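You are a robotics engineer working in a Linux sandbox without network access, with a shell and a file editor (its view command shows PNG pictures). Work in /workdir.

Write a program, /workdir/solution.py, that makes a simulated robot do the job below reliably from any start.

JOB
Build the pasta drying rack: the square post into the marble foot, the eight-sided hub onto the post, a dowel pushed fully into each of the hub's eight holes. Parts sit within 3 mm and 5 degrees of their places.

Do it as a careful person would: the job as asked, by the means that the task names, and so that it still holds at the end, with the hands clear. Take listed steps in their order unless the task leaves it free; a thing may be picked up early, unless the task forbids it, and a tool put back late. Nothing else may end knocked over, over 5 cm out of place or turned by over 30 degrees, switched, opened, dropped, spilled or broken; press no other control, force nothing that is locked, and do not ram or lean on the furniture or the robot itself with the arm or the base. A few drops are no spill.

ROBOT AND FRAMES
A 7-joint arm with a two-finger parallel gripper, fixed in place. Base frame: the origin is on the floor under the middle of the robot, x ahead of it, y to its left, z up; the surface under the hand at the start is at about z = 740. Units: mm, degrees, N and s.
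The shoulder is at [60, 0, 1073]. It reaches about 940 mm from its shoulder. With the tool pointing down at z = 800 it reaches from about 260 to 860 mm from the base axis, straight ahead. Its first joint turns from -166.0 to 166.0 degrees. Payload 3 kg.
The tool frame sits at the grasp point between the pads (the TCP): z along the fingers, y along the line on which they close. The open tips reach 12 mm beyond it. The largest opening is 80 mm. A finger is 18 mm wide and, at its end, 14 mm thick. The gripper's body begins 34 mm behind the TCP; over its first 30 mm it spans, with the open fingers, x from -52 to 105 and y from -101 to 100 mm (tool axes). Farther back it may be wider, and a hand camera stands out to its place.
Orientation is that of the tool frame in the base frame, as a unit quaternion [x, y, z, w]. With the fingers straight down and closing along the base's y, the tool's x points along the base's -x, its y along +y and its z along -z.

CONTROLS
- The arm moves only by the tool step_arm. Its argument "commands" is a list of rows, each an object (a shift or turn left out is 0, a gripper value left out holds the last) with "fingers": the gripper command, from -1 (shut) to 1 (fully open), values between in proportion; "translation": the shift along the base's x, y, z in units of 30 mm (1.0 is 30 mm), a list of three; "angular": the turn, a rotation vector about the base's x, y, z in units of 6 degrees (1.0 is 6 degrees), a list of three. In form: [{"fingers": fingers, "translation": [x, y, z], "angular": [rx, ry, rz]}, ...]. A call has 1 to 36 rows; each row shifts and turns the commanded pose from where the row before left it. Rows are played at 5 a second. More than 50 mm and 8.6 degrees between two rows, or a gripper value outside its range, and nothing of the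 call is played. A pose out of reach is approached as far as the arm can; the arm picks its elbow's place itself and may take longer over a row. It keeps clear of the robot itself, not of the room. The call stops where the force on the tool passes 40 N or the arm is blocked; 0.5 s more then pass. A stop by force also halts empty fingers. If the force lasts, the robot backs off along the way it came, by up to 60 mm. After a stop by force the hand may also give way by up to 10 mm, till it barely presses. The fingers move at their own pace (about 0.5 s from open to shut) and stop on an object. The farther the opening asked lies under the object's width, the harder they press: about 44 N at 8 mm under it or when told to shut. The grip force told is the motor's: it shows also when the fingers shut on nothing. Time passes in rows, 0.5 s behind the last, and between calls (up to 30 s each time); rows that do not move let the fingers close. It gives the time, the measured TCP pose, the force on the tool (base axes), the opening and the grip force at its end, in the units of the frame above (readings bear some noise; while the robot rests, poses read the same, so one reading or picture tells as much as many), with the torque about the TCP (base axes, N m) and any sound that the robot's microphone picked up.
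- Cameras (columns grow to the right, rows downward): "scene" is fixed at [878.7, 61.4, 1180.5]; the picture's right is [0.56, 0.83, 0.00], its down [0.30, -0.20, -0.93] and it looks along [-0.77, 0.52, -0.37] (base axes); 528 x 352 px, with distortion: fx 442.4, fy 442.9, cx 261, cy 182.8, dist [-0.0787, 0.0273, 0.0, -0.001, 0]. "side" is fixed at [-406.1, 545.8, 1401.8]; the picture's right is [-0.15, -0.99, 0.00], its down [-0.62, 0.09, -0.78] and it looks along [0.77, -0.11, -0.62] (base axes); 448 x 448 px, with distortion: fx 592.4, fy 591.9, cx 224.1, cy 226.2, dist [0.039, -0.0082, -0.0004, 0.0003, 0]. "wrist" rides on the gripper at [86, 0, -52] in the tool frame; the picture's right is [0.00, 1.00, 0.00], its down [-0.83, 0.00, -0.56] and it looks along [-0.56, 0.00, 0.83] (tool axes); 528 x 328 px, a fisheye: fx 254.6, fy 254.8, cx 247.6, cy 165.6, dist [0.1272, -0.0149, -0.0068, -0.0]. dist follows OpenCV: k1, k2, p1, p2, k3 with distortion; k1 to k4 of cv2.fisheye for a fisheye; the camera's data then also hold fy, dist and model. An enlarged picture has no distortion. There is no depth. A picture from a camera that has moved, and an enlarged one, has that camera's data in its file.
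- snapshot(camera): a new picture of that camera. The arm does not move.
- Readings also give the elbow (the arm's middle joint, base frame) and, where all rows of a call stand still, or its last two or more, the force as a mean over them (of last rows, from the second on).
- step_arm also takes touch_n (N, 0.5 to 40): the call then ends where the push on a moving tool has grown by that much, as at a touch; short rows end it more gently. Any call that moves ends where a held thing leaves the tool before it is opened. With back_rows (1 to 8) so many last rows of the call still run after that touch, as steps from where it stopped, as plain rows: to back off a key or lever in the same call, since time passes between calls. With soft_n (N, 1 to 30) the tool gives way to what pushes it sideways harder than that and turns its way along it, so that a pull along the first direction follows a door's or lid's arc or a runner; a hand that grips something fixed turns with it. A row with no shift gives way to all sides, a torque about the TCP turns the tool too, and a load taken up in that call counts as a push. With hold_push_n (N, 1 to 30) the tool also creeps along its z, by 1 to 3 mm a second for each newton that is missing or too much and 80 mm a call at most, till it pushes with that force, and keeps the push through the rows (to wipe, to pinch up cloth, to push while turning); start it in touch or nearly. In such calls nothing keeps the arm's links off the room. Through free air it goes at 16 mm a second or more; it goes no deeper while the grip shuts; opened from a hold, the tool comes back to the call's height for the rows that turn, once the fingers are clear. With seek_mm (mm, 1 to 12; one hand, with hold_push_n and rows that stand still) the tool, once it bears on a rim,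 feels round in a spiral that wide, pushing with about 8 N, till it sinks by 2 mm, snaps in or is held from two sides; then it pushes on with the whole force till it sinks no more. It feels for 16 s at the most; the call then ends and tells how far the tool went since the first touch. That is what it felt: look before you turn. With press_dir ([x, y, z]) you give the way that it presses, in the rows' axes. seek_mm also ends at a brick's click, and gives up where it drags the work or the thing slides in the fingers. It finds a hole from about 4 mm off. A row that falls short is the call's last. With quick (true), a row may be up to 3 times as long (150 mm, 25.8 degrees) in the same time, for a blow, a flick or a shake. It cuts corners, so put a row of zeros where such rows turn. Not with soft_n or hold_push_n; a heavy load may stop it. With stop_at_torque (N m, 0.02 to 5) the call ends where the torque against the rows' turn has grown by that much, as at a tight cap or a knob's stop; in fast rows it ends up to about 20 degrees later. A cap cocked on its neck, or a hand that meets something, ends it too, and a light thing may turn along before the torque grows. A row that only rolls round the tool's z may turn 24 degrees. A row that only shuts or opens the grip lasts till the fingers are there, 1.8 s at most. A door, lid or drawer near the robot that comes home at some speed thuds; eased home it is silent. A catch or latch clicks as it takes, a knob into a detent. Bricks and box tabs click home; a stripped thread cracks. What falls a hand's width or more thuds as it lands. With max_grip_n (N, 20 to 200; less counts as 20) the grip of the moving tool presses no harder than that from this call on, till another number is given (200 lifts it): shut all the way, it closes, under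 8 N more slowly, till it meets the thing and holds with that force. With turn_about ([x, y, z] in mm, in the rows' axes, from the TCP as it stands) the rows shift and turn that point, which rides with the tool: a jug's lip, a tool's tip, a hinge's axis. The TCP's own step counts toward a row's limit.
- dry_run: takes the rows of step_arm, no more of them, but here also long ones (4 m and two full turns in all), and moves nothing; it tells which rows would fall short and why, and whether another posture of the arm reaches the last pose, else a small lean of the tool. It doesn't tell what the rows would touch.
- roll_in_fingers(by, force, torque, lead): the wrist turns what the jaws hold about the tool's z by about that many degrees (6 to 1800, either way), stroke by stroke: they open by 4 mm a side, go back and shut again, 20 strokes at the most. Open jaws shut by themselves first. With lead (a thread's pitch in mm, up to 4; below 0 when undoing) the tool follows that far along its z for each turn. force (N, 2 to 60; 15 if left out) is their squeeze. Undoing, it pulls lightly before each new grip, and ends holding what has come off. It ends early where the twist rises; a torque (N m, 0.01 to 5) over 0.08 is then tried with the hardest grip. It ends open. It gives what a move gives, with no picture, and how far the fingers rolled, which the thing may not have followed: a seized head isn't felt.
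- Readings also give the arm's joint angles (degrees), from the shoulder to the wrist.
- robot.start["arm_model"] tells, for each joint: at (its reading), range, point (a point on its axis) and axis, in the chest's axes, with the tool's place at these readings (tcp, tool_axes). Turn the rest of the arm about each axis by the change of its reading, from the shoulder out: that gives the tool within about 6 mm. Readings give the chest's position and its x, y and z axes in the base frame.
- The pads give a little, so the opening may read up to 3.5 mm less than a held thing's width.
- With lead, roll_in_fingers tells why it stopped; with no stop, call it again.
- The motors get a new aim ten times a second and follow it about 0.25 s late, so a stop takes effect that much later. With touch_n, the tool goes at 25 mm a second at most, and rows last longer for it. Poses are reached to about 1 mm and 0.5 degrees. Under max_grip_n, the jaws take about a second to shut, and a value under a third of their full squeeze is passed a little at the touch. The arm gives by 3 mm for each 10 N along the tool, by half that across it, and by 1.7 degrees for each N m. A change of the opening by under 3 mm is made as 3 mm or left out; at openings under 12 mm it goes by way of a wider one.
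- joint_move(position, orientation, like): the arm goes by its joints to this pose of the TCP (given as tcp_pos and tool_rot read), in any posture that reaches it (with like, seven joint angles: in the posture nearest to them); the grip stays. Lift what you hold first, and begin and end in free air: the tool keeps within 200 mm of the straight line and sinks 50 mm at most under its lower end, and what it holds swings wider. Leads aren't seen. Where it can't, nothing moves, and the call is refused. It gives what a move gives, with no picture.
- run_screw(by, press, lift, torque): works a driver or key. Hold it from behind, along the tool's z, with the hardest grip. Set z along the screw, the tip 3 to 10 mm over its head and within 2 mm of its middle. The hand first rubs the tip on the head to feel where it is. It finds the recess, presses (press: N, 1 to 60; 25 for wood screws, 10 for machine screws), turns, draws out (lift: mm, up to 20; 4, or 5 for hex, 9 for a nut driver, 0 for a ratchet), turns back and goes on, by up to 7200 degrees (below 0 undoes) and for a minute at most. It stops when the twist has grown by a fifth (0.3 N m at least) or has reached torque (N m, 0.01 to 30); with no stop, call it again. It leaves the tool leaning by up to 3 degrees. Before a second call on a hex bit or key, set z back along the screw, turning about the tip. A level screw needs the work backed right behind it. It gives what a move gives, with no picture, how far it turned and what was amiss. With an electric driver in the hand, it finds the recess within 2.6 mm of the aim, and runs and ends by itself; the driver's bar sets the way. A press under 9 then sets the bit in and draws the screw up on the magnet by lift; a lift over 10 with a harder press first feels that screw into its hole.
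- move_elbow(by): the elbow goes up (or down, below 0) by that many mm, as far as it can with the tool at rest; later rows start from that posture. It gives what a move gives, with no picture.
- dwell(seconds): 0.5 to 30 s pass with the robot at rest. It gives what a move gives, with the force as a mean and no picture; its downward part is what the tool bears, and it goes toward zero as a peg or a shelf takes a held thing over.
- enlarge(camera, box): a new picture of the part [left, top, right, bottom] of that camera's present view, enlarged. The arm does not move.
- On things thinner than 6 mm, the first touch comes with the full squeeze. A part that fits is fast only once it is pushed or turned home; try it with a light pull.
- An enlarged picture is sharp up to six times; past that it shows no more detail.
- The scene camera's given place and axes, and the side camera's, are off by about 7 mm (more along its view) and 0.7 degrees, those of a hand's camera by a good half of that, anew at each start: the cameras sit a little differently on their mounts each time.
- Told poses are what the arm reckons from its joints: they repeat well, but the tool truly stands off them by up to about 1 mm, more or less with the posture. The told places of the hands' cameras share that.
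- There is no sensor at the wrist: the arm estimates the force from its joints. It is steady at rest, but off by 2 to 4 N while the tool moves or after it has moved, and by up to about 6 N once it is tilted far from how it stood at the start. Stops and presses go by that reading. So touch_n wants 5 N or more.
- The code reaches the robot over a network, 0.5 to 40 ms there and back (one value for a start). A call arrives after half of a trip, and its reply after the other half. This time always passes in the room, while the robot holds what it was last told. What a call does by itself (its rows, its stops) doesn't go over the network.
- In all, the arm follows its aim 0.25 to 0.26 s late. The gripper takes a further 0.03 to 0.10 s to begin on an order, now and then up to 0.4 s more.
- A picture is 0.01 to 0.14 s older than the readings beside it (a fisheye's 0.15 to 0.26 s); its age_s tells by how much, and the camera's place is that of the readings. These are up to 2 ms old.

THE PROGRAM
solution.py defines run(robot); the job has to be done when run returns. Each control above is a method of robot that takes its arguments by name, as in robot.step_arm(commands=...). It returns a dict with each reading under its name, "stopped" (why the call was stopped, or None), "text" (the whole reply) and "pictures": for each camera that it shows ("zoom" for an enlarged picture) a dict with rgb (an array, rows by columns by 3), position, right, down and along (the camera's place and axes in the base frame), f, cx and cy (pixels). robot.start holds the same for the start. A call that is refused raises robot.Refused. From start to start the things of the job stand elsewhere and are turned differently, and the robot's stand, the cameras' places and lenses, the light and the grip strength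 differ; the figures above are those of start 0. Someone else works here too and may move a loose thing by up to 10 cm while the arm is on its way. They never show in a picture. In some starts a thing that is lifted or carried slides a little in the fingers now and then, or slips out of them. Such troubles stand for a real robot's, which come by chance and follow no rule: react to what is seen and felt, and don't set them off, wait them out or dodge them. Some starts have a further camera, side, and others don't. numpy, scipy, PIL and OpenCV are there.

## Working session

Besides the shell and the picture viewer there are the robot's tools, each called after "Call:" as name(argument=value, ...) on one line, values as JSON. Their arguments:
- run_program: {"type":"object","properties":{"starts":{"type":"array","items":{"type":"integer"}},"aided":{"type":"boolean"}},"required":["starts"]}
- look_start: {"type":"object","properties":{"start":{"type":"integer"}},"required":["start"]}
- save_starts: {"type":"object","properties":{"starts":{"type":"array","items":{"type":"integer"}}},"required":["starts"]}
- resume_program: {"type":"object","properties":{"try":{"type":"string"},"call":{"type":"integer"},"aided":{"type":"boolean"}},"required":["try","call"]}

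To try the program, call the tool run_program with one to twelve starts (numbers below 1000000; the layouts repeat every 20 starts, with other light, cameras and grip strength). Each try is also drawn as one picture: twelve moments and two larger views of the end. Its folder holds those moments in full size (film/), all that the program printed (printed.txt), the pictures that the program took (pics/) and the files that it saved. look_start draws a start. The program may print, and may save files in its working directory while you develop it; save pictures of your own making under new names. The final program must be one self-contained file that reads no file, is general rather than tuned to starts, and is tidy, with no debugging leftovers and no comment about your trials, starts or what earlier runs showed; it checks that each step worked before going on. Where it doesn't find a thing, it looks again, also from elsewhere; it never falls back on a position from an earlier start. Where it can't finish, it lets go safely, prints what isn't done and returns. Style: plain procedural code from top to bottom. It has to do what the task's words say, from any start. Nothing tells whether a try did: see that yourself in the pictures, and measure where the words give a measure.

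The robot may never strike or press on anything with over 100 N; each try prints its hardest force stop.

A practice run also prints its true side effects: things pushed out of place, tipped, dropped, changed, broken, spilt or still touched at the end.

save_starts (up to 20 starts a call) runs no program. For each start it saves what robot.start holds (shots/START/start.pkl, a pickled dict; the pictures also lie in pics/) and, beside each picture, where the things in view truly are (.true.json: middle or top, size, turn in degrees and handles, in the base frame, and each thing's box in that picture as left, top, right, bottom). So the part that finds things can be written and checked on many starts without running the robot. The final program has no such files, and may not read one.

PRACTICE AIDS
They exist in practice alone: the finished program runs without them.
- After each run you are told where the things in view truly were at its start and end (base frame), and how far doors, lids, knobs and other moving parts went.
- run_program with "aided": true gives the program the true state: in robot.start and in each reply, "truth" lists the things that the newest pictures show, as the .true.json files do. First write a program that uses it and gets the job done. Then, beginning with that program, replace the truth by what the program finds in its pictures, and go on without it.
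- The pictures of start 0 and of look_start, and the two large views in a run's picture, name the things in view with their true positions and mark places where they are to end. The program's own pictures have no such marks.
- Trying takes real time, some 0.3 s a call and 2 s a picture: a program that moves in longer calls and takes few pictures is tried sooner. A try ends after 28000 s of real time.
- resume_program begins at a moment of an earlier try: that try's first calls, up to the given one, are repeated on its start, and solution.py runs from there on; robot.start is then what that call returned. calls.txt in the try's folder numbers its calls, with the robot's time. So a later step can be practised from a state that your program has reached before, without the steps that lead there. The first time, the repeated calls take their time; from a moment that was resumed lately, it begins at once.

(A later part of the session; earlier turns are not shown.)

```bash
cd /workdir && cat src/35_room.py src/45_grip.py src/50_post.py
```

```text
# ---------------------------------------------------------------- keeping clear

def bead_ring(count, radius, z, size, first=0.0):
    return [[*(heading(first + 360 * i / count) * radius + Z * z), size] for i in range(count)]


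def bead_row(length, size, count):
    return [[0, 0, z, size] for z in np.linspace(size - length / 2, length / 2 - size, count)]


# Each part with its edges, how far a fit may shift and turn it as it lies, the share of its edges that must be
# seen, the beads (middle and radius) that stand for its body, and the fingers' opening on it and round it.
FOOT = SimpleNamespace(
    name="foot", edges=foot_edges, shift_sd=(5, 5, 3), turn_sd=(0.3, 0.3, 5), least=0.72,
    beads=np.array(bead_ring(40, 75, 24.5, 6) + bead_ring(12, 50, 14, 16) + bead_ring(4, 21, 49, 8, 45)))
STAND = SimpleNamespace(
    name="foot with the post", edges=stand_edges, shift_sd=(5, 5, 3), turn_sd=(0.3, 0.3, 5), least=0.62,
    beads=FOOT.beads)
POST = SimpleNamespace(
    name="post", edges=lying_post_edges, shift_sd=(1, 5, 5), turn_sd=(3, 0.3, 0.5), least=0.62,
    beads=np.array(bead_row(POST_LENGTH + 12, 16, 28)), length=POST_LENGTH, width=2 * POST_HALF, opening=40.0)
HUB = SimpleNamespace(
    name="hub", edges=hub_edges, shift_sd=(5, 5, 3), turn_sd=(1, 1, 4), least=0.68,
    beads=np.array(bead_ring(16, 31, 40, 13) + bead_ring(4, 18, 9, 12, 45) + bead_ring(8, 9, 74, 4)
                   + [[0, 0, 22, 26], [0, 0, 52, 14], [0, 0, 64, 14]]), width=2 * KNOB_RADIUS, opening=46.0)
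DOWEL = SimpleNamespace(
    name="dowel", edges=dowel_edges, shift_sd=(3, 4, 4), turn_sd=(3, 0.5, 0.01), least=0.72,
    beads=np.array(bead_row(DOWEL_LENGTH + 4, DOWEL_RADIUS, 32)), length=DOWEL_LENGTH, width=2 * DOWEL_RADIUS,
    opening=20.0)
SPOKE = SimpleNamespace(edges=spoke_edges, length=DOWEL_LENGTH)


def beads_at(part, T):
    return np.column_stack([place(T, part.beads[:, :3]), part.beads[:, 3]])


def beads_of(things):
    return np.vstack([[[0, 0, 0, 0]]] + [beads_at(part, T) for part, T in things])


def spokes(scene):
    """The dowels in the hub."""
    return [(DOWEL, scene.hub @ T) for T in scene.filled.values()]


def obstacles(scene, but=None):
    """The beads of all known things, but for any that has the given pose."""
    things = [(FOOT, scene.foot), (POST, scene.post), (HUB, scene.hub)] + [(DOWEL, T) for T in scene.loose]
    return beads_of([(part, T) for part, T in things + spokes(scene)
                     if T is not None and (but is None or apart(T, but) > 1)])


def hand_clearance(T, opening, load, beads, table):
    """The least distance from the hand, and what it holds, to the beads and the table."""
    boxes = np.concatenate([HAND + [[-2], [2]], finger_boxes(opening)])
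    local = place(inverse(T), beads[:, :3])[:, None]
    outside = np.linalg.norm(np.maximum(np.maximum(boxes[:, 0] - local, local - boxes[:, 1]), 0), axis=2)
    gap = min((outside - beads[:, 3:]).min(), (boxes * T[2, :3]).min(1).sum(1).min() + T[2, 3] - table)
    if load:
        held = beads_at(load.part, T @ load.held)
        gap = min(gap, (np.linalg.norm(held[:, None, :3] - beads[:, :3], axis=2) - held[:, 3:] - beads[:, 3]).min())
    return gap


def arm_clearance(arm, joints, beads, table):
    """The least distance from the wrist and the forearm to the beads, or to small things on the table."""
    T, points, directions = chain(arm, joints)
    elbow, wrist, forearm, bulge = points[3], points[5], directions[4], points[5] + 82 * directions[5]
    links = [(place(T, -Z * 140), place(T, -Z * 225), 58), (place(T, -Z * WRIST_BEHIND), wrist, 62),
             (wrist, bulge, 66), (bulge, wrist - 210 * forearm, 58), (wrist - 200 * forearm, elbow, 70)]
    return min(min((distance_to_segment(beads[:, :3], a, b) - beads[:, 3]).min(), min(a[2], b[2]) - table - 30) - size
               for a, b, size in links)


def rehearse(arm, scene, path, joints, opening, load, but=None):
    """Follows the path in thought. Gives the least clearance on it and the joint angles at its end."""
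    beads, least = obstacles(scene, but), np.inf
    for T in path:
        joints = solve(arm, T, joints)
        if joints is None or abs(joints[2]) > 50:
            return -np.inf, None
        least = min(least, hand_clearance(T, opening, load, beads, scene.table),
                    arm_clearance(arm, joints, beads, scene.table) - 4)
    return least, joints


def best_posture(arm, scene, path, opening, load=None, but=None):
    """The joint angles from which the path is best followed, or None, and their merit (up to about 30)."""
    best, best_merit = None, -np.inf
    stretch = min(stretch_left(arm, T) for T in path)
    for joints in postures(arm, path[0]) if stretch > 1 else []:
        gap, last = rehearse(arm, scene, path, joints, opening, load, but)
        if gap > 0:
            room = min(joint_room(arm, joints), joint_room(arm, last), stretch)
            merit = min(room, 20) - 0.3 * abs(joints[2]) + 0.3 * min(gap, 30)
            if merit > best_merit:
                best, best_merit = joints, merit
    return best, best_merit


def way_up(arm, scene, T, joints, opening, load, inward=None):
    """The corners of a way from the pose up into the free air, the joint angles there, and its clearance.

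    Nothing is known of what stands beyond the parts, so from far out the way leads toward the robot. What the
    hand holds is first lifted steeply, clear of the things on the table, and the hub and the dowels keep away
    from the table's edge. On the way the last joint turns away from its stop.
    """
    small = load is not None and load.part is not POST
    roll = np.clip(joints[6], *(arm.range[6] + [28, -35])) - joints[6]
    drift = np.clip(distance_out(arm, T) - (620 if small else 520), 0, 200)
    drift = drift * (toward_robot(arm, T) if inward is None else inward)
    away = np.zeros(3) if scene.foot is None else level(T[:3, 3] - scene.foot[:3, 3])
    height = max(scene.table + FREE_HEIGHT - T[2, 3], 0)
    best = [], None, -np.inf
    for aside in (0, 40, 80, 120):
        for climb, share in ((100, 0 if small else 0.3),) * bool(load) + ((80, 1), (20, 1), (120, 1), (height, 0)):
            corner = shifted(T, share * drift + aside * away + Z * min(climb, height))
            corner = corner @ upright((0, 0, 0), roll * share * np.linalg.norm(drift) / 200)
            top = shifted(T, drift + aside * away + Z * height) @ upright((0, 0, 0), roll)
            gap, last = rehearse(arm, scene, straight(T, corner, 25) + straight(corner, top, 25), joints, opening, load)
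            if gap > best[2] + 2:
                best = [corner, top], last, gap
            if gap > 10:
                return best
    return best


def rise(arm, scene, inward=None):
    """Takes the hand up into the free air, feeling its way where there is little room."""
    corners, _, gap = way_up(arm, scene, arm.aim, arm.joints, arm.opening, arm.load, inward)
    for T in corners or [shifted(arm.aim, Z * max(scene.table + FREE_HEIGHT - arm.aim[2, 3], 0))]:
        if apart(T, arm.aim) > 1:
            move(arm, T, 30 if gap > 5 else 5, **({} if gap > 5 else {"touch_n": 10}))


def travel(arm, scene, T, joints, inward=None):
    """Takes the hand to the pose: straight if it is near and the way is clear, else over everything."""
    if apart(arm.aim, T) < 220 and np.linalg.norm(difference(arm.aim, T)[1]) < 75:
        gap, last = rehearse(arm, scene, straight(arm.aim, T, 25), arm.joints, arm.opening, arm.load)
        if gap > 10 and abs(last - joints).max() < 25:
            return move(arm, T)
    corners, high_joints, gap = way_up(arm, scene, T, joints, arm.opening, arm.load, inward)
    if gap < 0:
        raise NoWay("there is no clear way")
    rise(arm, scene)
    jump(arm, corners[1], high_joints)
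    if apart(corners[0], arm.aim) > 5:
        move(arm, corners[0])
    move(arm, T, 20)


def visit(arm, scene, choices):
    """Takes the hand to the first of these poses that it can reach with room to spare. Tells whether it did."""
    for T in choices:
        if apart(T, arm.aim) < 5 and np.linalg.norm(difference(arm.aim, T)[1]) < 3:
            return True
        joints, merit = best_posture(arm, scene, [T], arm.opening, arm.load)
        if merit > 15 and way_up(arm, scene, T, joints, arm.opening, arm.load)[2] > 8:
            with suppress(NoWay):
                travel(arm, scene, T, joints)
                return True
    return False


# ---------------------------------------------------------------- gripping

HOVER = 36.0


def bar_in_hand(pitch, offset, depth):
    """A bar between the pads, so deep beyond the TCP, with its z pitched from the tool's x toward the tool's z."""
    along = turn(-Y * pitch) @ X
    return pose(Z * depth + along * offset, axes(along, -Z))


def bar_grip(arm, bar, sign, lean, held):
    """A grip on a lying bar, with the hand leaning toward the robot, and the low way to it from that side."""
    inward = level(np.cross(bar[:3, 2], Z))
    inward *= 1 if inward @ toward_robot(arm, bar) > 0 else -1
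    grip = pose(bar[:3, 3], axes(sign * bar[:3, 2], Z + inward * np.tan(np.radians(lean)))) @ inverse(held)
    path = [shifted(backed(grip, HOVER), inward * 80 + Z * 35), backed(grip, HOVER), grip]
    return SimpleNamespace(bar=bar, held=held, grip=grip, inward=inward, path=path, joints=None)


def can_follow(arm, scene, part, plan):
    """Whether the arm can get to a grip on a bar. Notes the posture for it in the plan."""
    plan.joints, plan.merit = best_posture(arm, scene, plan.path, part.opening, but=plan.bar)
    return plan.joints is not None and way_up(
        arm, scene, plan.path[0], plan.joints, part.opening, None, plan.inward)[2] > 4


def close_in(arm, scene, part, plan):
    """Brings the hand over a bar, and measures the bar from two places on the way."""
    set_fingers(arm, part.opening)
    travel(arm, scene, plan.path[0], plan.joints, plan.inward)
    first = view_of(arm, part, plan.bar, 20)
    T, quality, end_seen = fit_lying_bar(first, part, plan.bar, 9)
    if quality < part.least:
        T, quality, end_seen = fit_lying_bar(first, part, plan.bar, 24)
    if quality > 0.4:
        move(arm, plan.path[1], 5, touch_n=9)
        second = view_of(arm, part, T, 16)
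        T = along_ray(first, second, part, T, T[:3, 3], sorted(range(-21, 22, 3), key=abs))
        T, quality, end_seen = fit_bar([first, second], part, T, 4, (3, 3, part.turn_sd[2]), (-24, 24))
    if quality < part.least or not end_seen:
        raise Trouble(f"the {part.name} isn't where it was")
    return T


def grasp(arm, part, grip, held):
    """Goes down onto a part, shuts the fingers and checks the grip. held is its pose in the tool frame."""
    move(arm, backed(grip, HOVER), 12)
    steer(arm, [backed(grip, HOVER - 3), backed(grip, HOVER - 6)])
    touched = glide(arm, arm.aim @ pose(Z * (HOVER - 6)), 4, touch_n=8)
    if touched and apart(arm.tcp, grip) > 4:
        move(arm, backed(arm.aim, HOVER), 8)
        raise Trouble(f"the hand met something on its way to the {part.name}")
    set_fingers(arm, 0)
    if not -2.5 < arm.opening - part.width < 1.2:
        set_fingers(arm, part.opening)
        move(arm, backed(arm.aim, HOVER), 8)
        raise Trouble(f"the fingers didn't get hold of the {part.name}")
    miss = inverse(arm.tcp) @ grip
    held = pose(miss[:3, 3] * [1, 0, 1], turn(rotvec(miss[:3, :3]) * Y)) @ held
    arm.load = SimpleNamespace(part=part, held=held, roll=0.0, taken_at=arm.tcp, failures=0)


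def load_views(arm, groups, border):
    """An enlarged picture of each group of points on what the hand holds."""
    views = [close_view(arm, place(arm.tcp @ arm.load.held, points), border) for points in groups]
    views = [from_hand(arm, view, arm.tcp) for view in views if view is not None]
    if not views:
        raise Trouble(f"the {arm.load.part.name} can't be seen in the hand")
    for view in views:
        view.beads = view.beads[:0]
    return views


def update_load(arm, T, quality):
    if quality < 0.5:
        raise Trouble(f"the {arm.load.part.name} can't be made out in the hand")
    arm.load.held = inverse(arm.tcp) @ T


def look_at_held_bar(arm):
    """Measures how a bar lies between the pads, which leave it free to slide and swing in their plane."""
    part = arm.load.part
    for _ in range(3):
        before, gripped = arm.tcp @ arm.load.held, Z * inverse(arm.load.held)[2, 3]
        views = load_views(arm, [np.linspace(gripped, end[:3], 12) for end in part.beads[[0, -1]]], part.width / 2 + 6)
        fits = []
        for swing in (0, 3, -3, 6, -6, 10, -10):
            T = turned(before, arm.tcp[:3, 1] * swing, place(before, gripped))
            fits.append(fit_bar(views, part, T, (4, 0.5, 4), (0.5, 4, part.turn_sd[2]), (-15, 15), gripped))
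            if fits[-1][1] > 0.88:
                break
        T, quality, _ = max(fits, key=lambda result: result[1] + 0.05 * result[2])
        update_load(arm, T, quality)
        if angle_between(before[:3, 2], T[:3, 2]) < 2.5:
            break


def seat(arm, home, depth, look):
    """Lowers the held part into a square fit of this depth and presses it home. Tells whether it went in.

    Where the part meets the rim, it is twisted under a light push till it sinks. If it doesn't, it is lifted,
    measured again by look, and tried a little to the side.
    """
    def hand_at(gap, twist=0.0):
        aimed = turned(shifted(home, home[:3, :3] @ offset + Z * (depth + gap)), Z * twist, home[:3, 3])
        return aimed @ inverse(arm.load.held)

    def sunk():
        return depth - (arm.tcp @ arm.load.held - home)[2, 3]

    twists = np.copysign(1.5, arm.load.roll) * np.r_[-1, -2, -1:max(2, abs(arm.load.roll) / 1.5) + 1]
    for offset in sorted(level_grid(5, 2.5), key=np.linalg.norm)[:13]:
        look(arm)
        move(arm, hand_at(13), 5)
        steer(arm, [hand_at(10), hand_at(7), hand_at(4)])
        free = arm.force[2]
        glide(arm, shifted(arm.aim, -Z * (depth + 6)), 2.5, touch_n=12)
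        entered = min(sunk(), 3) + 4
        for twist in twists:
            if sunk() < entered:
                press_down(arm, free + 8, 3, hand_at(0, twist))
        if sunk() >= entered:
            press_down(arm, free + 15, 20)
            if sunk() > 0.6 * depth:
                ease_off(arm, free)
                return True
        glide(arm, shifted(arm.aim, Z * (sunk() + 16)), 3)
    return False


def put_back(arm, scene):
    """Lays what the hand holds down where it was taken from."""
    spot, part = arm.load.taken_at, arm.load.part
    joints, _ = best_posture(arm, scene, [shifted(spot, Z * 40)], arm.opening)
    if joints is None:
        raise Trouble("there is no way back")
    travel(arm, scene, shifted(spot, Z * 40), joints)
    glide(arm, spot, 3, touch_n=6)
    set_fingers(arm, part.opening)
    move(arm, backed(arm.aim, HOVER), 10)


# ---------------------------------------------------------------- the post

def plan_standing(arm, scene, held):
    """The best quarter turn for standing up the post so held, with the posture for it; None if there is none."""
    best, best_merit = None, -np.inf
    for quarter in range(4):
        low = in_socket(scene.foot, quarter) @ inverse(held)
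        facing_out = -level(low[:3, 2]) @ toward_robot(arm, low)
        if facing_out > -0.35:
            path = [shifted(low, Z * (SOCKET_DEPTH + 60)), low, backed(low, 70)]
            joints, merit = best_posture(arm, scene, path, 50, but=scene.post)
            if merit + 15 * facing_out > best_merit:
                best, best_merit = (quarter, joints), merit + 15 * facing_out
    return best


def plan_post_grip(arm, scene):
    """The best grip on the lying post from which it can be stood up, and in which it doesn't blind the camera.

    Fingers that slant toward the end that will go down keep the wrist high at the foot. A leaning hand reaches
    farther; the post then rolls toward the pads as they shut, though maybe not all the way. The room round the
    foot is meant for the rack and so is free: the hand keeps abreast of the foot if it can.
    """
    beads, plans, standing = obstacles(scene, scene.post), [], {}
    for sign, slant, offset, lean in product((1, -1), (20, 10, 0), range(0, 91, 15), range(0, 28, 3)):
        for depth in (6, 9, 12, 15):
            plan = bar_grip(arm, scene.post, sign, lean, bar_in_hand(180 - slant, offset, depth))
            stretch = stretch_left(arm, plan.grip)
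            if stretch < -5 or distance_to_segment(arm.mount[:3, 3], *ends(plan.held, POST_LENGTH)) < 38:
                break
            gap = hand_clearance(plan.grip, POST.opening, None, beads, scene.table) if stretch > 1 else 0
            if gap > 0:
                astray = abs((backed(plan.grip, 120) - scene.foot)[:3, 3] @ scene.post[:3, 2])
                merit = (2 * min(gap, 6) + 0.7 * min(stretch, 15) + 0.8 * min(lean, 9) + 0.2 * slant - 0.07 * offset
                         - 0.06 * depth ** 2 - 0.003 * max(astray - 40, 0) ** 2
                         - 15 * sum(apart(plan.grip, T) < 12 for T in scene.tried))
                plans.append((merit, (slant, offset), plan))
            if gap > 6:
                break
    best, best_merit = None, -np.inf
    for merit, kind, plan in sorted(plans, key=lambda item: -item[0]):
        if merit > best_merit:
            if kind not in standing:
                standing[kind] = plan_standing(arm, scene, plan.held)
            if standing[kind] and can_follow(arm, scene, POST, plan):
                merit -= 0.2 * abs(plan.joints[2])
                best, best_merit = (plan, merit) if merit > best_merit else (best, best_merit)
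    if best is None:
        raise Trouble("the post lies where the hand can't grip it")
    return best


def pick_post(arm, scene):
    for _ in range(3):
        plan = plan_post_grip(arm, scene)
        scene.post = close_in(arm, scene, POST, plan)
        if ends_apart(scene.post, plan.bar, POST_LENGTH) < 6:
            break
    scene.tried.append(plan.grip)
    grasp(arm, POST, scene.post @ inverse(plan.bar) @ plan.grip, plan.held)
    arm.load.roll = azimuth(Z @ (plan.grip @ plan.held)[:3, :3])
    scene.post = None
    move(arm, shifted(arm.aim, Z * 40), 5, touch_n=12)
    look_at_held_bar(arm)
    rise(arm, scene, plan.inward)


def look_at_socket(arm, scene, above, joints):
    """Measures the foot with the hand turned as it will be for the post, but off to the side nearer the robot."""
    def shown(T):
        points = expected_edges(from_hand(arm, arm.lens, T), foot_edges, scene.foot)[0]
        return ((points[:, 2] > scene.foot[2, 3] + COLLAR_TOP - 5).sum() - 0.1 * apart(T, above)
                - 0.5 * max(distance_out(arm, T) - distance_out(arm, above) + 60, 0))

    back = -level(above[:3, 2])
    choices = [shifted(above, back * behind + np.cross(Z, back) * side)
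               for side, behind in product((110, -110, 150, -150), (70, 110, 150))]
    for T in sorted(choices, key=lambda T: -shown(T)):
        gap, there = rehearse(arm, scene, straight(above, T), joints, arm.opening, arm.load)
        if gap > 10 and way_up(arm, scene, T, there, arm.opening, arm.load)[2] > 5:
            travel(arm, scene, T, there)
            scene.foot = measure(arm, FOOT, scene.foot)
            return
    raise Trouble("there is no room to look at the foot")


def stand_post(arm, scene):
    """Sets the held post into the foot."""
    plan = plan_standing(arm, scene, arm.load.held)
    if plan is None:
        raise Trouble("the post can't be stood up from this grip")
    quarter, joints = plan

    def hand_at(gap):
        return shifted(in_socket(scene.foot, quarter), Z * (SOCKET_DEPTH + gap)) @ inverse(arm.load.held)

    look_at_socket(arm, scene, hand_at(60), joints)
    move(arm, hand_at(60), 20)
    move(arm, hand_at(25), 10)
    if not seat(arm, in_socket(scene.foot, quarter), SOCKET_DEPTH, look_at_held_bar):
        move(arm, shifted(arm.aim, Z * 50), 10)
        raise Trouble("the post didn't go into the foot")
    set_fingers(arm, 50)
    scene.post, scene.post_stands = in_socket(scene.foot, quarter), True
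    move(arm, backed(arm.aim, 70), 10)
    scene.foot = measure(arm, STAND, scene.foot)
    scene.post = in_socket(scene.foot)
```

```bash
cd /workdir && cat src/60_hub.py src/70_dowels.py src/80_run.py
```

```text
# ---------------------------------------------------------------- the hub

KNOB_GRIP = Z * 69.0


def look_at_held_hub(arm):
    """Measures how the hub hangs between the pads. Gives the picture."""
    view = load_views(arm, [HUB.beads[:, :3]], 16)[0]
    T = arm.tcp @ arm.load.held
    swings = [turned(T, arm.tcp[:3, 1] * angle, arm.tcp[:3, 3]) for angle in (0, -3, 3, -6, 6, -9, 9)]
    T = best_shift(view, hub_edges, swings, level_grid(6, 1.5) @ arm.tcp[:3, [0, 2, 1]].T, 1.0)
    update_load(arm, *fit([view], hub_edges, T, 3, 3, (2.0, 1.2, 0.7, 0.5, 0.3), KNOB_GRIP))
    return view


def collar_score(view, hub):
    points, _, normals = expected_edges(view, collar_edges, hub)
    return edge_scores(view, edge_field(view, hub, 1.0), points, normals, level_grid(1.5, 0.5)).max()


def pick_hub(arm, scene):
    """Takes the hub by its knob, with the camera low enough to see which way the square collar is turned."""
    inward = azimuth(toward_robot(arm, scene.hub))
    set_fingers(arm, HUB.opening)
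    for tilt, side in product((18, 8), (0, 30, -30, 60, -60, 90, -90, 135, -135, 180)):
        grip = pose(place(scene.hub, KNOB_GRIP), hanging(inward + side, tilt))
        merit = best_posture(arm, scene, [backed(grip, 80), grip], HUB.opening, but=scene.hub)[1]
        if merit > 18 and visit(arm, scene, [backed(grip, 80)]):
            break
    else:
        raise Trouble("the hub stands where the hand can't grip it")
    hub = scene.hub = measure(arm, HUB, scene.hub)
    grip = pose(place(hub, KNOB_GRIP), grip[:3, :3])
    grasp(arm, HUB, grip, inverse(grip) @ hub)
    scene.hub = None
    move(arm, shifted(arm.aim, Z * 70), 10)
    view = look_at_held_hub(arm)
    arm.load.held = max((arm.load.held @ upright((0, 0, 0), yaw) for yaw in (0, 45)),
                        key=lambda held: collar_score(view, arm.tcp @ held))


def look_at_post_top(arm, scene, above, joints):
    """Measures the standing post past the held hub, from either side."""
    top, views = ends(scene.post, POST_LENGTH)[0], []
    for side in (75, -75):
        T = shifted(above, level(above[:3, 1]) * side)
        gap, there = rehearse(arm, scene, straight(above, T), joints, arm.opening, arm.load)
        if gap > 5:
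            travel(arm, scene, T, there)
            views.append(close_view(arm, np.array([top, top - Z * 60]), 28))
    if not views or any(view is None for view in views):
        raise Trouble("there is no room to look at the post")
    T = best_shift(views[0], post_edges, [scene.post], level_grid(9, 1.5), 1.0)
    T = along_ray(views[0], views[-1], POST, T, top, (0,)) if len(views) > 1 else T
    T, quality = fit(views, post_edges, T, 3, (1, 1, 0.5), pivot=-Z * POST_LENGTH / 2)
    if quality < 0.6:
        raise Trouble("the post isn't where it was")
    scene.post = T


def mount_hub(arm, scene):
    """Sets the held hub onto the post and presses both home."""
    def hand_at(quarter, gap):
        return shifted(on_post(scene.post, quarter), Z * (HUB_SOCKET + gap)) @ inverse(arm.load.held)

    plans = [best_posture(arm, scene, [hand_at(k, 40), hand_at(k, -HUB_SOCKET)], HUB.opening) for k in range(4)]
    quarter = max(range(4), key=lambda k: plans[k][1] - 8 * hand_at(k, 0)[:3, 2] @ toward_robot(arm, scene.post))
    if plans[quarter][0] is None:
        raise Trouble("the hub can't be taken to the post in this grip")
    look_at_post_top(arm, scene, hand_at(quarter, 30), plans[quarter][0])
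    move(arm, hand_at(quarter, 30), 15)
    if not seat(arm, on_post(scene.post, quarter), HUB_SOCKET, look_at_held_hub):
        move(arm, shifted(arm.aim, Z * 25), 5)
        arm.load.held = arm.load.held @ upright((0, 0, 0), 45)
        raise Trouble("the hub didn't go onto the post")
    scene.hub, scene.hub_on = arm.tcp @ arm.load.held, True
    set_fingers(arm, HUB.opening)
    move(arm, backed(arm.aim, 80), 10)
    scene.hub = measure(arm, HUB, scene.hub)
    if abs(scene.hub[2, 3] - scene.table - HUB_ON_POST) > 2.5:
        press_hub(arm, scene)


def press_hub(arm, scene):
    """Takes the hub by its knob again, from just above it, and presses harder."""
    grip = pose(place(scene.hub, KNOB_GRIP), arm.aim[:3, :3])
    grasp(arm, HUB, grip, inverse(grip) @ scene.hub)
    free = arm.force[2]
    press_down(arm, 30, 20)
    ease_off(arm, free)
    set_fingers(arm, HUB.opening)
    move(arm, backed(arm.aim, 80), 10)
    scene.hub = measure(arm, HUB, scene.hub)
    if scene.hub[2, 3] - scene.table - HUB_ON_POST > 3.5:
        print("The hub or the post stays a little high.")


# ---------------------------------------------------------------- the dowels

# The ways to hold a dowel, the best first, as its pitch in the hand and the length from its tip to the pads.
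# Those round 180 degrees turn the hand about; the last ones lean the wrist over the hub and so reach the far holes.
DOWEL_HOLDS = ((-8, 54), (0, 54), (188, 54), (8, 54), (180, 54), (14, 70), (173, 54), (20, 77), (26, 85), (32, 98))

# Holds farther back, for a dowel that has room for the fingers only there, and how far a dowel is pushed to make room.
LONG_HOLDS = [(pitch, length) for length in (80, 106, 130, 150) for pitch in (180, 166)]
NUDGE = 28.0


def dowel_in_hand(pitch, length, depth=6.0):
    return bar_in_hand(pitch, DOWEL_LENGTH / 2 - length, depth)


def plan_insertion(arm, scene, hole, held, margin=2.0):
    """The best way to fill the hole from this hold, if its merit is finite.

    It tells the hand's roll about the dowel, the pose from which to look at the hub first, and the posture for that.
    """
    best = SimpleNamespace(merit=-np.inf)
    for roll, side in product((0, 12, -12, 24, -24), (58, -58)):
        near, home = (in_hole(scene.hub, hole, depth, roll) for depth in (-12, HOLE_DEPTH + 5))
        across, up = near[:3, :3] @ [75, side, 0], near[:3, 0] * 45
        near, home = near @ inverse(held), home @ inverse(held)
        look = pose(place(scene.hub, Z * HOLE_HEIGHT) + across, near[:3, :3])
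        if (best.merit < 20 - 0.3 * abs(roll) and across[2] > 55
                and hand_clearance(home, DOWEL.opening, None, obstacles(scene), scene.table) > margin):
            joints, merit = best_posture(arm, scene, [look, shifted(near, up), near, home], DOWEL.opening)
            if merit - 0.3 * abs(roll) > best.merit:
                best = SimpleNamespace(roll=roll, look=look, joints=joints, merit=merit - 0.3 * abs(roll))
    return best


def open_holes(scene):
    """The empty holes. Those that face the loose dowels come last, since their dowels will be in the hand's way."""
    return sorted((hole for hole in range(8) if hole not in scene.filled),
                  key=lambda hole: -min([apart(in_hole(scene.hub, hole), T) for T in scene.loose] + [np.inf]))


def outward(scene, plan):
    """How much farther a grip is from the foot, where the room is known to be free, than the dowel's middle."""
    return apart(plan.grip, scene.foot) - apart(plan.bar, scene.foot)


def plan_dowel_grip(arm, scene, dowel, hold, leeway):
    """The best grip that gives this hold on the dowel, or None. It keeps off the places where a grip has failed."""
    beads, plans = obstacles(scene, dowel), []
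    for sign, lean, depth in product((1, -1), (12, 8, 4, 0, -8), (6, 8, 10)):
        plan = bar_grip(arm, dowel, sign, lean, dowel_in_hand(*hold, depth))
        gap = hand_clearance(plan.grip, DOWEL.opening, None, beads, scene.table)
        if gap > 0.5 and outward(scene, plan) < leeway and all(apart(plan.grip, T) > 10 for T in scene.tried):
            plans.append((3 * min(gap, 3) + 0.3 * lean - depth - 0.1 * apart(plan.grip, scene.foot), plan))
    for _, plan in sorted(plans, key=lambda item: -item[0]):
        if can_follow(arm, scene, DOWEL, plan):
            return plan
    return None


def plan_dowel(arm, scene, dowels, leeway):
    """The grip for the first of these dowels that can be taken, with the hole that it is meant for, or None."""
    for holds in (DOWEL_HOLDS, LONG_HOLDS):
        grips = {}
        for hole in open_holes(scene):
            merits = {hold: min(plan_insertion(arm, scene, hole, dowel_in_hand(*hold)).merit, 14) - rank
                      for rank, hold in enumerate(holds) if grips.get(hold, True)}
            for hold in sorted((hold for hold in merits if merits[hold] > -np.inf), key=lambda hold: -merits[hold]):
                grips[hold] = next(filter(None, (plan_dowel_grip(arm, scene, T, hold, leeway) for T in dowels)), None)
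                if grips[hold]:
                    grips[hold].hole = hole
                    return grips[hold]
    return None


def plan_nudge(arm, scene, dowels, leeway):
    """The way to push one of these dowels lengthwise with shut fingers, to free its neighbour's end, or None."""
    for lean, pitch, run_up, dowel, sign, side in product((0, 8, -8), (0, -14), (4, 12), dowels, (1, -1), (8, -8)):
        plan = bar_grip(arm, dowel, sign, lean, shifted(dowel_in_hand(pitch, -9 - run_up, 14), Y * side))
        plan.hole, plan.run_up, plan.along = None, run_up, sign * dowel[:3, 2]
        pushed = shifted(plan.grip, plan.along * (run_up + NUDGE))
        gap = hand_clearance(pushed, 0, None, obstacles(scene, dowel), scene.table)
        if gap > 2 and outward(scene, plan) < leeway and can_follow(arm, scene, DOWEL, plan):
            return plan
    return None


def nudge(arm, plan, start):
    """Pushes a dowel lengthwise from the start pose. Gives the shift that the dowel has made."""
    move(arm, backed(start, HOVER), 12)
    set_fingers(arm, 0)
    steer(arm, [backed(start, HOVER - 3), backed(start, HOVER - 6)])
    if not glide(arm, arm.aim @ pose(Z * (HOVER - 6)), 4, touch_n=8):
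        glide(arm, shifted(arm.aim, plan.along * (plan.run_up + NUDGE)), 3, touch_n=8)
    pushed = max(difference(start, arm.tcp)[0] @ plan.along - plan.run_up, 0)
    move(arm, shifted(backed(arm.aim, HOVER), -3 * plan.along), 10)
    return plan.along * pushed


def plan_next_dowel(arm, scene):
    """Plans for the dowels that have left their places first, and for those that they crowd, then for the others.

    The farthest goes first, and none that lies under another.
    """
    def gap(T):
        return distance_to_segment(beads_of((DOWEL, S) for S in strays)[:, :2], *ends(T, DOWEL_LENGTH)[:, :2]).min()

    dowels = sorted(scene.loose, key=lambda T: -distance_out(arm, T))
    strays = [T for T in dowels if all(ends_apart(T, first) > 8 for first in scene.first_places)]
    crowd = strays + [T for T in dowels if 9 < gap(T) < 28]
    for group, leeway in product((crowd, [T for T in dowels if gap(T) >= 28]), (30, DOWEL_LENGTH)):
        plan = group and (plan_dowel(arm, scene, group, leeway) or plan_nudge(arm, scene, group, leeway))
        if plan:
            return plan
    raise Trouble("no dowel lies where the hand can grip it")


def pick_dowel(arm, scene):
    """Picks up a dowel. Gives the hole that it is meant for."""
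    for _ in range(8):
        plan = plan_next_dowel(arm, scene)
        dowel = close_in(arm, scene, DOWEL, plan)
        others = [T for T in scene.loose if T is not plan.bar]
        scene.loose = others + [dowel]
        grip = dowel @ inverse(plan.bar) @ plan.grip
        if ends_apart(dowel, plan.bar) > 5:
            continue
        if plan.hole is None:
            scene.loose[-1] = shifted(dowel, nudge(arm, plan, grip))
            continue
        scene.tried.append(grip)
        grasp(arm, DOWEL, grip, plan.held)
        scene.loose, scene.tried = others, []
        move(arm, shifted(arm.aim, Z * 40), 8)
        rise(arm, scene)
        return plan.hole
    raise Trouble("the dowels don't lie as they seem to")


def look_at_held_dowel(arm):
    """Measures the held dowel. Seen from behind, its tip's distance is unsure, so a small slide counts only in part."""
    before = arm.load.held
    look_at_held_bar(arm)
    held = arm.load.held
    ray = unit(ends(held, DOWEL_LENGTH)[0] - arm.mount[:3, 3])
    slide = (inverse(held) - inverse(before))[2, 3]
    if ray @ held[:3, 2] < -0.8 and abs(slide) < 9:
        arm.load.held = shifted(held, 0.75 * slide * ray / (ray @ held[:3, 2]))


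def push_in(arm, scene, hole, limit):
    """Pushes the held dowel along the hole bit by bit, till the rack pushes back. Tells whether it is in.

    The rack tips at little more than the limit (N), so the force is read at rest after each bit.
    """
    def depth():
        return depth_in(scene.hub, hole, arm.tcp @ arm.load.held)

    out = in_hole(scene.hub, hole)[:3, 2]
    forces = [arm.force @ out]
    while len(forces) < 18 and depth() < HOLE_DEPTH + 14:
        stopped = glide(arm, shifted(arm.aim, -out * 3.0), 1.5)
        forces.append(arm.force @ out)
        free = np.median(forces[:-2] or forces[:1])
        if stopped or forces[-1] - free > 1.5 * limit or min(forces[-2:]) - free > limit:
            return depth() > HOLE_DEPTH - 4
    return False


def release_dowel(arm, scene, hole):
    up = (arm.tcp @ arm.load.held)[:3, 0]
    move(arm, shifted(arm.aim, in_hole(scene.hub, hole)[:3, 2]), 1)
    scene.filled[hole] = in_hole(np.eye(4), hole)
    set_fingers(arm, DOWEL.opening + 4)
    move(arm, shifted(arm.aim, up * 60), 12)


def insert_dowel(arm, scene, first_choice):
    """Pushes the held dowel into a hole. If it meets the rim, it aims a little higher or lower."""
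    for hole in sorted(open_holes(scene), key=lambda hole: hole != first_choice):
        plan = plan_insertion(arm, scene, hole, arm.load.held, -2.0)
        if plan.merit > -np.inf:
            break
    else:
        raise Trouble("no hole can be reached in this grip")

    def hand_at(gap, higher):
        return in_hole(scene.hub, hole, -gap, plan.roll) @ pose(X * higher) @ inverse(arm.load.held)

    for higher in (1.0, 3.0, -1.0, 1.0):
        travel(arm, scene, plan.look, plan.joints)
        scene.hub = measure(arm, HUB, scene.hub, spokes(scene))
        move(arm, hand_at(12, 55), 20)
        move(arm, hand_at(12, higher), 5, touch_n=8)
        look_at_held_dowel(arm)
        move(arm, hand_at(9, higher), 3)
        steer(arm, [hand_at(gap, higher) for gap in (6.5, 4, 2)], 1.25)
        if push_in(arm, scene, hole, 3.0):
            return release_dowel(arm, scene, hole)
        move(arm, hand_at(12, higher), 3)
        move(arm, hand_at(12, 55), 15)
    raise Trouble("the dowel doesn't go into its hole")


def push_home(arm, scene, hole):
    """Takes hold of a dowel that isn't fully in its hole, lines it up and pushes it again."""
    dowel = scene.hub @ scene.filled[hole]
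    lined_up = in_hole(scene.hub, hole, depth_in(scene.hub, hole, dowel))
    set_fingers(arm, DOWEL.opening + 4)
    for hold in DOWEL_HOLDS:
        held = dowel_in_hand(*hold, 2.0)
        grip = dowel @ inverse(held)
        path = [shifted(grip, Z * 65), grip, in_hole(scene.hub, hole, HOLE_DEPTH + 5) @ inverse(held)]
        joints, merit = best_posture(arm, scene, path, arm.opening, but=dowel)
        if merit > 0:
            travel(arm, scene, path[0], joints)
            grasp(arm, DOWEL, grip, held)
            glide(arm, turned(arm.aim, unit(np.cross(dowel[:3, 2], lined_up[:3, 2]))
                              * angle_between(dowel[:3, 2], lined_up[:3, 2]), mouth_of(scene.hub, hole)), 2)
            push_in(arm, scene, hole, 3.5)
            return release_dowel(arm, scene, hole)


def fit_spoke(views, hub, hole):
    """Like fit_bar, for a dowel in this hole. The less of it is in, the more it droops."""
    mouth, home, fits = mouth_of(hub, hole), in_hole(hub, hole), []
    for droop in (2.5, 5, 8, 11):
        swings = [turned(turned(home, -home[:3, 1] * droop, mouth), Z * angle, mouth) for angle in np.arange(-3, 3.1, 0.5)]
        T = best_shift(views[0], spoke_edges, swings, np.zeros((1, 3)), 1.0)
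        fits.append(fit_bar(views, SPOKE, T, (1, 1, 3), (1, 1, 0.01), (-2, 20), place(inverse(T), mouth)))
        if fits[-1][1] > 0.8:
            break
    return max(fits, key=lambda result: result[1])


def inspect_rack(arm, scene):
    """Looks down on the rack from two places, and notes which holes have a dowel and how it sits."""
    looks = []
    for _ in lookouts(arm, scene, scene.hub[:3, 3], scene.hub[2, 3]):
        hub = locate(screened(view_of(arm, HUB, scene.hub, 20), beads_of(spokes(scene))), HUB, scene.hub, 12)
        if hub is not None:
            scene.hub = hub
            looks.append([screened(view_of(arm, DOWEL, in_hole(hub, hole), 25), beads_at(HUB, hub)) for hole in range(8)])
        if len(looks) == 2:
            break
    else:
        raise Trouble("the rack can't be seen from above")
    for hole, views in enumerate(zip(*looks)):
        views = [view for view in views
                 if view is not None and len(expected_edges(view, spoke_edges, in_hole(scene.hub, hole))[0]) > 50]
        if views:
            T, quality, end_seen = fit_spoke(views, scene.hub, hole)
            if quality < 0.4:
                scene.filled.pop(hole, None)
            elif quality > 0.62 and end_seen:
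                scene.filled[hole] = inverse(scene.hub) @ T


def short_holes(scene):
    """The holes whose dowels aren't fully in."""
    return [hole for hole, T in scene.filled.items() if depth_in(np.eye(4), hole, T) < HOLE_DEPTH - 2.0]


# ---------------------------------------------------------------- the job

def first_guess(robot):
    """Where the work is likely to be: where the room's camera looks."""
    camera = robot.start["pictures"]["scene"]
    eye, along = np.array(camera["position"]), np.array(camera["along"])
    return eye + along * np.clip((TABLE + 120 - eye[2]) / min(along[2], -0.1), 300, 1500)


def survey(arm, scene):
    """Finds where the parts are and how far the rack is built."""
    spot = first_guess(arm.robot) if scene.foot is None else scene.foot[:3, 3]
    holds = arm.load.part if arm.load else None
    if scene.hub_on:
        found = search(arm, scene, HUB, spot, scene.table + HUB_ON_POST, 1, [scene.hub])
        if found:
            was = azimuth(scene.hub[:3, 0])
            scene.hub = upright(found[0][:3, 3], was + wrap(azimuth(found[0][:3, 0]) - was, 45))
            scene.foot = upright(np.r_[scene.hub[:2, 3], scene.table], azimuth(scene.hub[:3, 0]))
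            inspect_rack(arm, scene)
        else:
            scene.hub, scene.hub_on, scene.filled = find(arm, scene, HUB, spot), False, {}
    if scene.post_stands and not scene.hub_on:
        found = search(arm, scene, STAND, spot, scene.table, 1, [scene.foot])
        if found:
            scene.foot = found[0]
        else:
            scene.post, scene.post_stands = find(arm, scene, POST, spot), False
    if scene.post_stands:
        scene.post = in_socket(scene.foot)
    elif arm.calibrated and not holds:
        # A fallen post may hide the foot, which is measured again anyway before it gets the post.
        scene.foot = (search(arm, scene, FOOT, spot, scene.table, 1, [scene.foot]) + [scene.foot])[0]
    else:
        scene.foot = find(arm, scene, FOOT, spot, scene.foot)
        if not arm.calibrated:
            calibrate(arm, scene)
    spot = scene.foot[:3, 3]
    if not scene.post_stands and holds is not POST:
        scene.post = find(arm, scene, POST, spot, scene.post)
    if not scene.hub_on and holds is not HUB:
        scene.hub = find(arm, scene, HUB, spot, scene.hub)
    if len(scene.filled) < 8 and not holds:
        scene.loose = search(arm, scene, DOWEL, spot, scene.table, 8 - len(scene.filled), scene.loose)
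        scene.first_places = scene.first_places or list(scene.loose)


def build(arm, scene):
    """Goes on with the job from where it stands."""
    if not scene.post_stands:
        if not arm.load:
            pick_post(arm, scene)
        stand_post(arm, scene)
    if not scene.hub_on:
        if not arm.load:
            pick_hub(arm, scene)
        mount_hub(arm, scene)
    while len(scene.filled) < 8:
        if not arm.load and not scene.loose:
            raise Trouble("a dowel is missing")
        insert_dowel(arm, scene, None if arm.load else pick_dowel(arm, scene))
    for pushes_left in (2, 1, 0):
        inspect_rack(arm, scene)
        if len(scene.filled) < 8:
            raise Trouble("a dowel is out of its hole")
        if not short_holes(scene) or not pushes_left:
            return
        for hole in short_holes(scene):
            push_home(arm, scene, hole)


def let_go(arm, scene):
    """Lays down what the hand holds and takes the hand clear."""
    try:
        if arm.load:
            put_back(arm, scene)
        rise(arm, scene)
    except Trouble as trouble:
        print(f"Couldn't get clear: {trouble}.")


def run(robot):
    arm = connect(robot)
    scene = SimpleNamespace(table=TABLE, foot=None, post=None, hub=None, loose=[], first_places=[], filled={},
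                            tried=[], post_stands=False, hub_on=False)
    setbacks = [0] * 11
    while max(setbacks) < 6:
        try:
            survey(arm, scene)
            build(arm, scene)
            break
        except Trouble as trouble:
            print(f"Trouble: {trouble}.")
        setbacks[scene.post_stands + scene.hub_on + len(scene.filled)] += 1
        if arm.load:
            arm.load.failures += 1
            if arm.load.failures > 2:
                let_go(arm, scene)
    let_go(arm, scene)

    undone = [text for text, left in (
        ("the post isn't in the foot", not scene.post_stands), ("the hub isn't on the post", not scene.hub_on),
        (f"no dowel in {8 - len(scene.filled)} of the holes", len(scene.filled) < 8),
        (f"{len(short_holes(scene))} of the dowels may not be fully in", short_holes(scene))) if left]
    print("Not done: " + "; ".join(undone) + "." if undone else "The rack is built.")
```

```bash
cd /workdir && cat dbg.py; cat lg.sh
```

```text
# ======== DEBUG HARNESS (not part of the final program)
import pickle, os, time, traceback, functools
np.set_printoptions(precision=2,suppress=True,linewidth=200)
D=SimpleNamespace(all={},n=0,pic=0,t=0,last=None,truth=[],arm=None,scene=None,log=None,draw=True,text='',witness=False,dir='')
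def log(*a):
    if D.log is None: D.log=open('log.txt','w')
    print('[%d %.0fs]'%(D.n,D.t),*a,file=D.log,flush=True)
def draw(view,items,name):
    im=view.rgb.astype(np.uint8)[...,::-1].copy()
    for model,T in items:
        for u in expected_edges(view,model,T)[1]: cv2.circle(im,tuple(np.round(u*8).astype(int)),8,(0,255,0),-1,cv2.LINE_AA,3)
    D.pic+=1;cv2.imwrite(D.dir+'d%03d_%s.jpg'%(D.pic,name),im);return 'd%03d'%D.pic
def show(T): return 'None' if T is None else '%s z%s x%.1f'%(T[:3,3].round(1),T[:3,2].round(3).tolist(),azimuth(T[:3,0]))
class Proxy:
    def __init__(s,r): s.r=r;s.start=r.start;s.start0=r.start;s.Refused=r.Refused
    def __getattr__(s,name):
        def call(**k):
            rep=getattr(s.r,name)(**k);D.n+=1;D.t=rep.get('t',D.t);D.text=rep.get('text','')
            if rep.get('truth'):
                D.truth=rep['truth'];D.all.update({tuple(t['centre']):t for t in D.truth})
            if rep.get('stopped'): log('   STOPPED',name,{a:b for a,b in k.items() if a!='commands'},rep['stopped'],'F',rep.get('wrist_force'),'tcp',rep.get('tcp_pos'))
            for l in D.text.split('\n'):
                if 'sound' in l.lower() or 'heard' in l.lower(): log('   ',l)
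            if name=='joint_move': log('   jump',np.round(k['position']),'like',np.round(k['like']),'got',np.round(rep['joint angles']))
            return rep
        return call
def true_near(p):
    if not D.truth: return ''
    t=min(D.truth,key=lambda t:np.linalg.norm(np.array(t['centre'])-p));return 'TRUE %s %s yaw %s tilt %s'%(t['name'][-5:],t['centre'],t.get('yaw'),t.get('tilt'))
def save_state(name):
    a={k:v for k,v in vars(D.arm).items() if k!='robot'}
    if a['load']: a['load']=SimpleNamespace(**{**vars(a['load']),'part':a['load'].part.name})
    pickle.dump((a,D.scene),open('state_%04d_%s.pkl'%(D.n,name),'wb'))
def wrap_fn(name,after=None,before=None):
    f=globals()[name]
    @functools.wraps(f)
    def g(*a,**k):
        if before: before(*a,**k)
        r=f(*a,**k)
        if after: after(r,*a,**k)
        return r
    globals()[name]=g
def drawn(tag):
    views,model,T,q=D.last
    return 'q %.2f '%q+(' '.join(draw(v,[(model,T)],tag) for v in views) if D.draw else '')
def install():
    def a_fit(r,views,model,*a,**k): D.last=(views,model,r[0],r[1])
    wrap_fn('fit',a_fit)
    wrap_fn('locate',lambda r,view,part,guess,slack:view is not None and log('  locate',part.name,show(r),'' if r is None else 'moved %s'%(r-guess)[:3,3].round(1),drawn(part.name[:4]),true_near(D.last[2][:3,3])))
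    wrap_fn('close_in',lambda r,arm,scene,part,plan:log('  close_in',show(r),'moved',(r-plan.bar)[:3,3].round(1),drawn('close'),true_near(r[:3,3])),
            lambda arm,scene,part,plan:log('  plan grip',show(plan.grip),'held',show(plan.held),'q',plan.joints.round(),'merit %.0f'%plan.merit))
    def b_load(arm,T,q):
        h=inverse(arm.tcp)@T;o=arm.load.held;L={'post':120,'dowel':-80,'hub':0}[arm.load.part.name]
        log('  in hand',arm.load.part.name,'tip',place(h,Z*L).round(2),'change',(place(h,Z*L)-place(o,Z*L)).round(2),'turn',difference(o,h)[1].round(2),'op',arm.opening,drawn('held'),*(('roll %.0f'%arm.load.roll,show(T),true_near(T[:3,3])) if L==120 else ()))
    wrap_fn('update_load',None,b_load)
    wrap_fn('grasp',lambda r,arm,part,grip,held:log('  grasped',part.name,'miss',*difference(grip,arm.tcp),'op',arm.opening,'F',arm.force,'q',arm.joints.round()))
    wrap_fn('nudge',lambda r,arm,plan,start:log('  NUDGED',r,'start',show(start)))
    wrap_fn('solve_mount',lambda r,*a:log('  mount',r[0][:3,3],rotvec(r[0][:3,:3]),'foot',show(r[1]),'misfit %.2f'%r[2],true_near(r[1][:3,3])))
    wrap_fn('seat',lambda r,arm,*a:log('  seat',r,'left %.1f'%(arm.tcp@arm.load.held-a[0])[2,3],'F',arm.force))
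    wrap_fn('press_down',lambda r,arm,*a,**k:log('  pressed',round(a[0],1),a[1],show(arm.tcp@arm.load.held),arm.force))
    wrap_fn('look_at_post_top',lambda r,arm,scene,*a:log('  post top',ends(scene.post,240)[0],show(scene.post),drawn('top'),true_near(scene.post[:3,3])))
    wrap_fn('pick_hub',lambda r,arm,scene:log('  collar',[float(round(collar_score(D.last[0][0],arm.tcp@arm.load.held@upright((0,0,0),y)),2)) for y in(0,45)],draw(D.last[0][0],[(collar_edges,arm.tcp@arm.load.held)],'collar')))
    def a_move(r,arm,T,*a,**k):
        if getattr(D,'push',None) is not None:
            out,hub,hole=D.push;D.trace.append('%.0f:%.1f'%(depth_in(hub,hole,arm.tcp@arm.load.held),arm.force@out-D.f0))
    wrap_fn('glide',a_move)
    def b_push(arm,scene,hole,limit):
        H=in_hole(scene.hub,hole,0);D.push=(H[:3,2],scene.hub,hole);D.trace=[];D.f0=arm.force@H[:3,2];D.tip=place(inverse(H)@arm.tcp@arm.load.held,-Z*80)+Z*80
    def a_push(r,arm,scene,hole,limit):
        D.push=None;log('  PUSH hole',hole,'dir %.0f'%wrap(azimuth(in_hole(scene.hub,hole)[:3,2])-azimuth(-toward_robot(arm,scene.hub))),'len %.0f pitch %.0f roll %.0f'%(80+inverse(arm.load.held)[2,3],np.degrees(np.arctan2(arm.load.held[2,2],arm.load.held[0,2])),np.degrees(np.arcsin(arm.tcp[2,1]))),'from',D.tip.round(1),'f0 %.1f'%D.f0,' '.join(D.trace),'->',r,'q',arm.joints.round())
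    wrap_fn('push_in',a_push,b_push)
    def a_spoke(r,views,hub,hole):
        D.last=(views,spoke_edges,r[0],r[1]);log('   spoke',hole,'depth %.1f droop %.1f end %d'%(depth_in(hub,hole,r[0]),-np.degrees(r[0][2,2]),r[2]),drawn('spoke'),true_near(r[0][:3,3]))
    wrap_fn('fit_spoke',a_spoke)
    wrap_fn('inspect_rack',lambda r,arm,scene:log('  holes',{h:float(round(depth_in(np.eye(4),h,T),1)) for h,T in scene.filled.items()}))
    def a_flb(r,view,part,*a): D.last=([view],part.edges,r[0],r[1]*(1 if r[2] else -1))
    wrap_fn('fit_lying_bar',a_flb)
    def a_fb(r,views,part,*a,**k): D.last=(views,part.edges,r[0],r[1]*(1 if r[2] else -1))
    wrap_fn('fit_bar',a_fb)
    for name in('survey','pick_post','stand_post','pick_hub','mount_hub','pick_dowel','insert_dowel','inspect_rack','push_home','let_go'):
        def b(arm,scene,*a,name=name):
            D.arm,D.scene=arm,scene;log('==',name,*a,'cpu %.0f'%time.process_time());save_state(name)
        wrap_fn(name,None,b)
    def init(self,*a): Exception.__init__(self,*a);log('!! TROUBLE',*a,[f.name for f in traceback.extract_stack()[-9:-1] if f.name!='g'],drawn('trouble') if D.last else '')
    Trouble.__init__=init
def install_drops(robot):
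    if not os.path.exists('/workdir/drops.txt'): return
    cfg=eval(open('/workdir/drops.txt').read());g=np.random.default_rng(int(robot.start0['pictures']['wrist']['rgb'].astype(int).sum())+cfg.get('seed',0));left=dict(cfg['max'])
    def a_grasp(r,arm,part,*a):
        if left.get(part.name,0)>0 and g.random()<cfg[part.name] and arm.tcp[2,3]<900:
            left[part.name]-=1;arm.load.drop_at=arm.tcp[2,3]+g.uniform(*cfg['h'])
    wrap_fn('grasp',a_grasp)
    real=globals()['glide']
    def glide(arm,T,step=30.0,**k):
        h=getattr(arm.load,'drop_at',1e9)
        if T[2,3]<h: return real(arm,T,step,**k)
        P=blend(arm.aim,T,np.clip((h-arm.aim[2,3])/max(T[2,3]-arm.aim[2,3],1),0,1));real(arm,P,step,**k)
        d=unit(T[:3,3]-P[:3,3])*8+np.r_[g.normal(0,cfg.get('kick',5),2),0];name=arm.load.part.name
        if name=='hub' and cfg.get('tip'): real(arm,turned(P,heading(g.uniform(0,360))*g.uniform(*cfg['tip']),P[:3,3]),10)
        log('  TEST DROP',name,'at',P[:3,3].round())
        arm.robot.step_arm(commands=[{'translation':(d/30).tolist()},{'translation':(d/30).tolist(),'fingers':(arm.load.part.width+8)/40-1},{'translation':(d/30).tolist()},{'translation':(d/30).tolist()}])
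        note(arm,arm.robot.step_arm(commands=[{'fingers':-1},{},{}]))
    globals()['glide']=glide
    def a_survey(r,arm,scene):
        log('  loose',[(T[:3,3].round().tolist(),round(azimuth(T[:3,2]))%180) for T in scene.loose])
        log('  true ',sorted((t['centre'],(t.get('yaw',0)+90)%180,t.get('tilt')) for t in D.all.values() if 'dowel'==t['name'] and t['centre'][2]<900))
    wrap_fn('survey',a_survey,lambda *a:D.all.clear())
def restore(robot,path):
    a,scene=pickle.load(open(path,'rb'));arm=SimpleNamespace(robot=robot,**a);vars(scene).setdefault('first_places',list(scene.loose))
    if arm.load: arm.load.part={p.name:p for p in(POST,HUB,DOWEL)}[arm.load.part]
    return arm,scene
real_run=run
def run(robot):
    install();robot=Proxy(robot);install_drops(robot)
    path=open('/workdir/resume.txt').read().strip() if os.path.exists('/workdir/resume.txt') else ''
    if path:
        arm,scene=restore(robot,'/workdir/runs/'+path);D.n=int(path.split('state_')[1][:4])
        if 'EXPERIMENT' in globals(): return EXPERIMENT(arm,scene)
        g=globals();skip=['survey' not in path];real_survey=g['survey'];real_ns=SimpleNamespace
        g['connect']=lambda robot:arm
        def first_survey(a,s):
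            if D.__dict__.setdefault('fresh',True): D.fresh=False;vars(s).update(vars(scene))
            if skip[0]: skip[0]=False
            else: real_survey(a,s)
        g['survey']=first_survey
    real_run(robot)
#!/bin/bash
# lg.sh run from to
grep -v "locate dowel\|WITNESS" runs/$1/log.txt | awk -v a=${2:-0} -v b=${3:-99999} '{n=substr($1,2)+0; if(n>=a&&n<=b)print}' | sed 's/stopped in row \([0-9]*\): the force on the tool changed by as much as was asked; the commanded pose now lies on the row.s line, as far along as the tool got/row \1 touch/; s/np.float64//g; s/; the commanded pose is now the measured one//; s/.<module>., .run., .run., //' | cut -c1-${W:-210}
```

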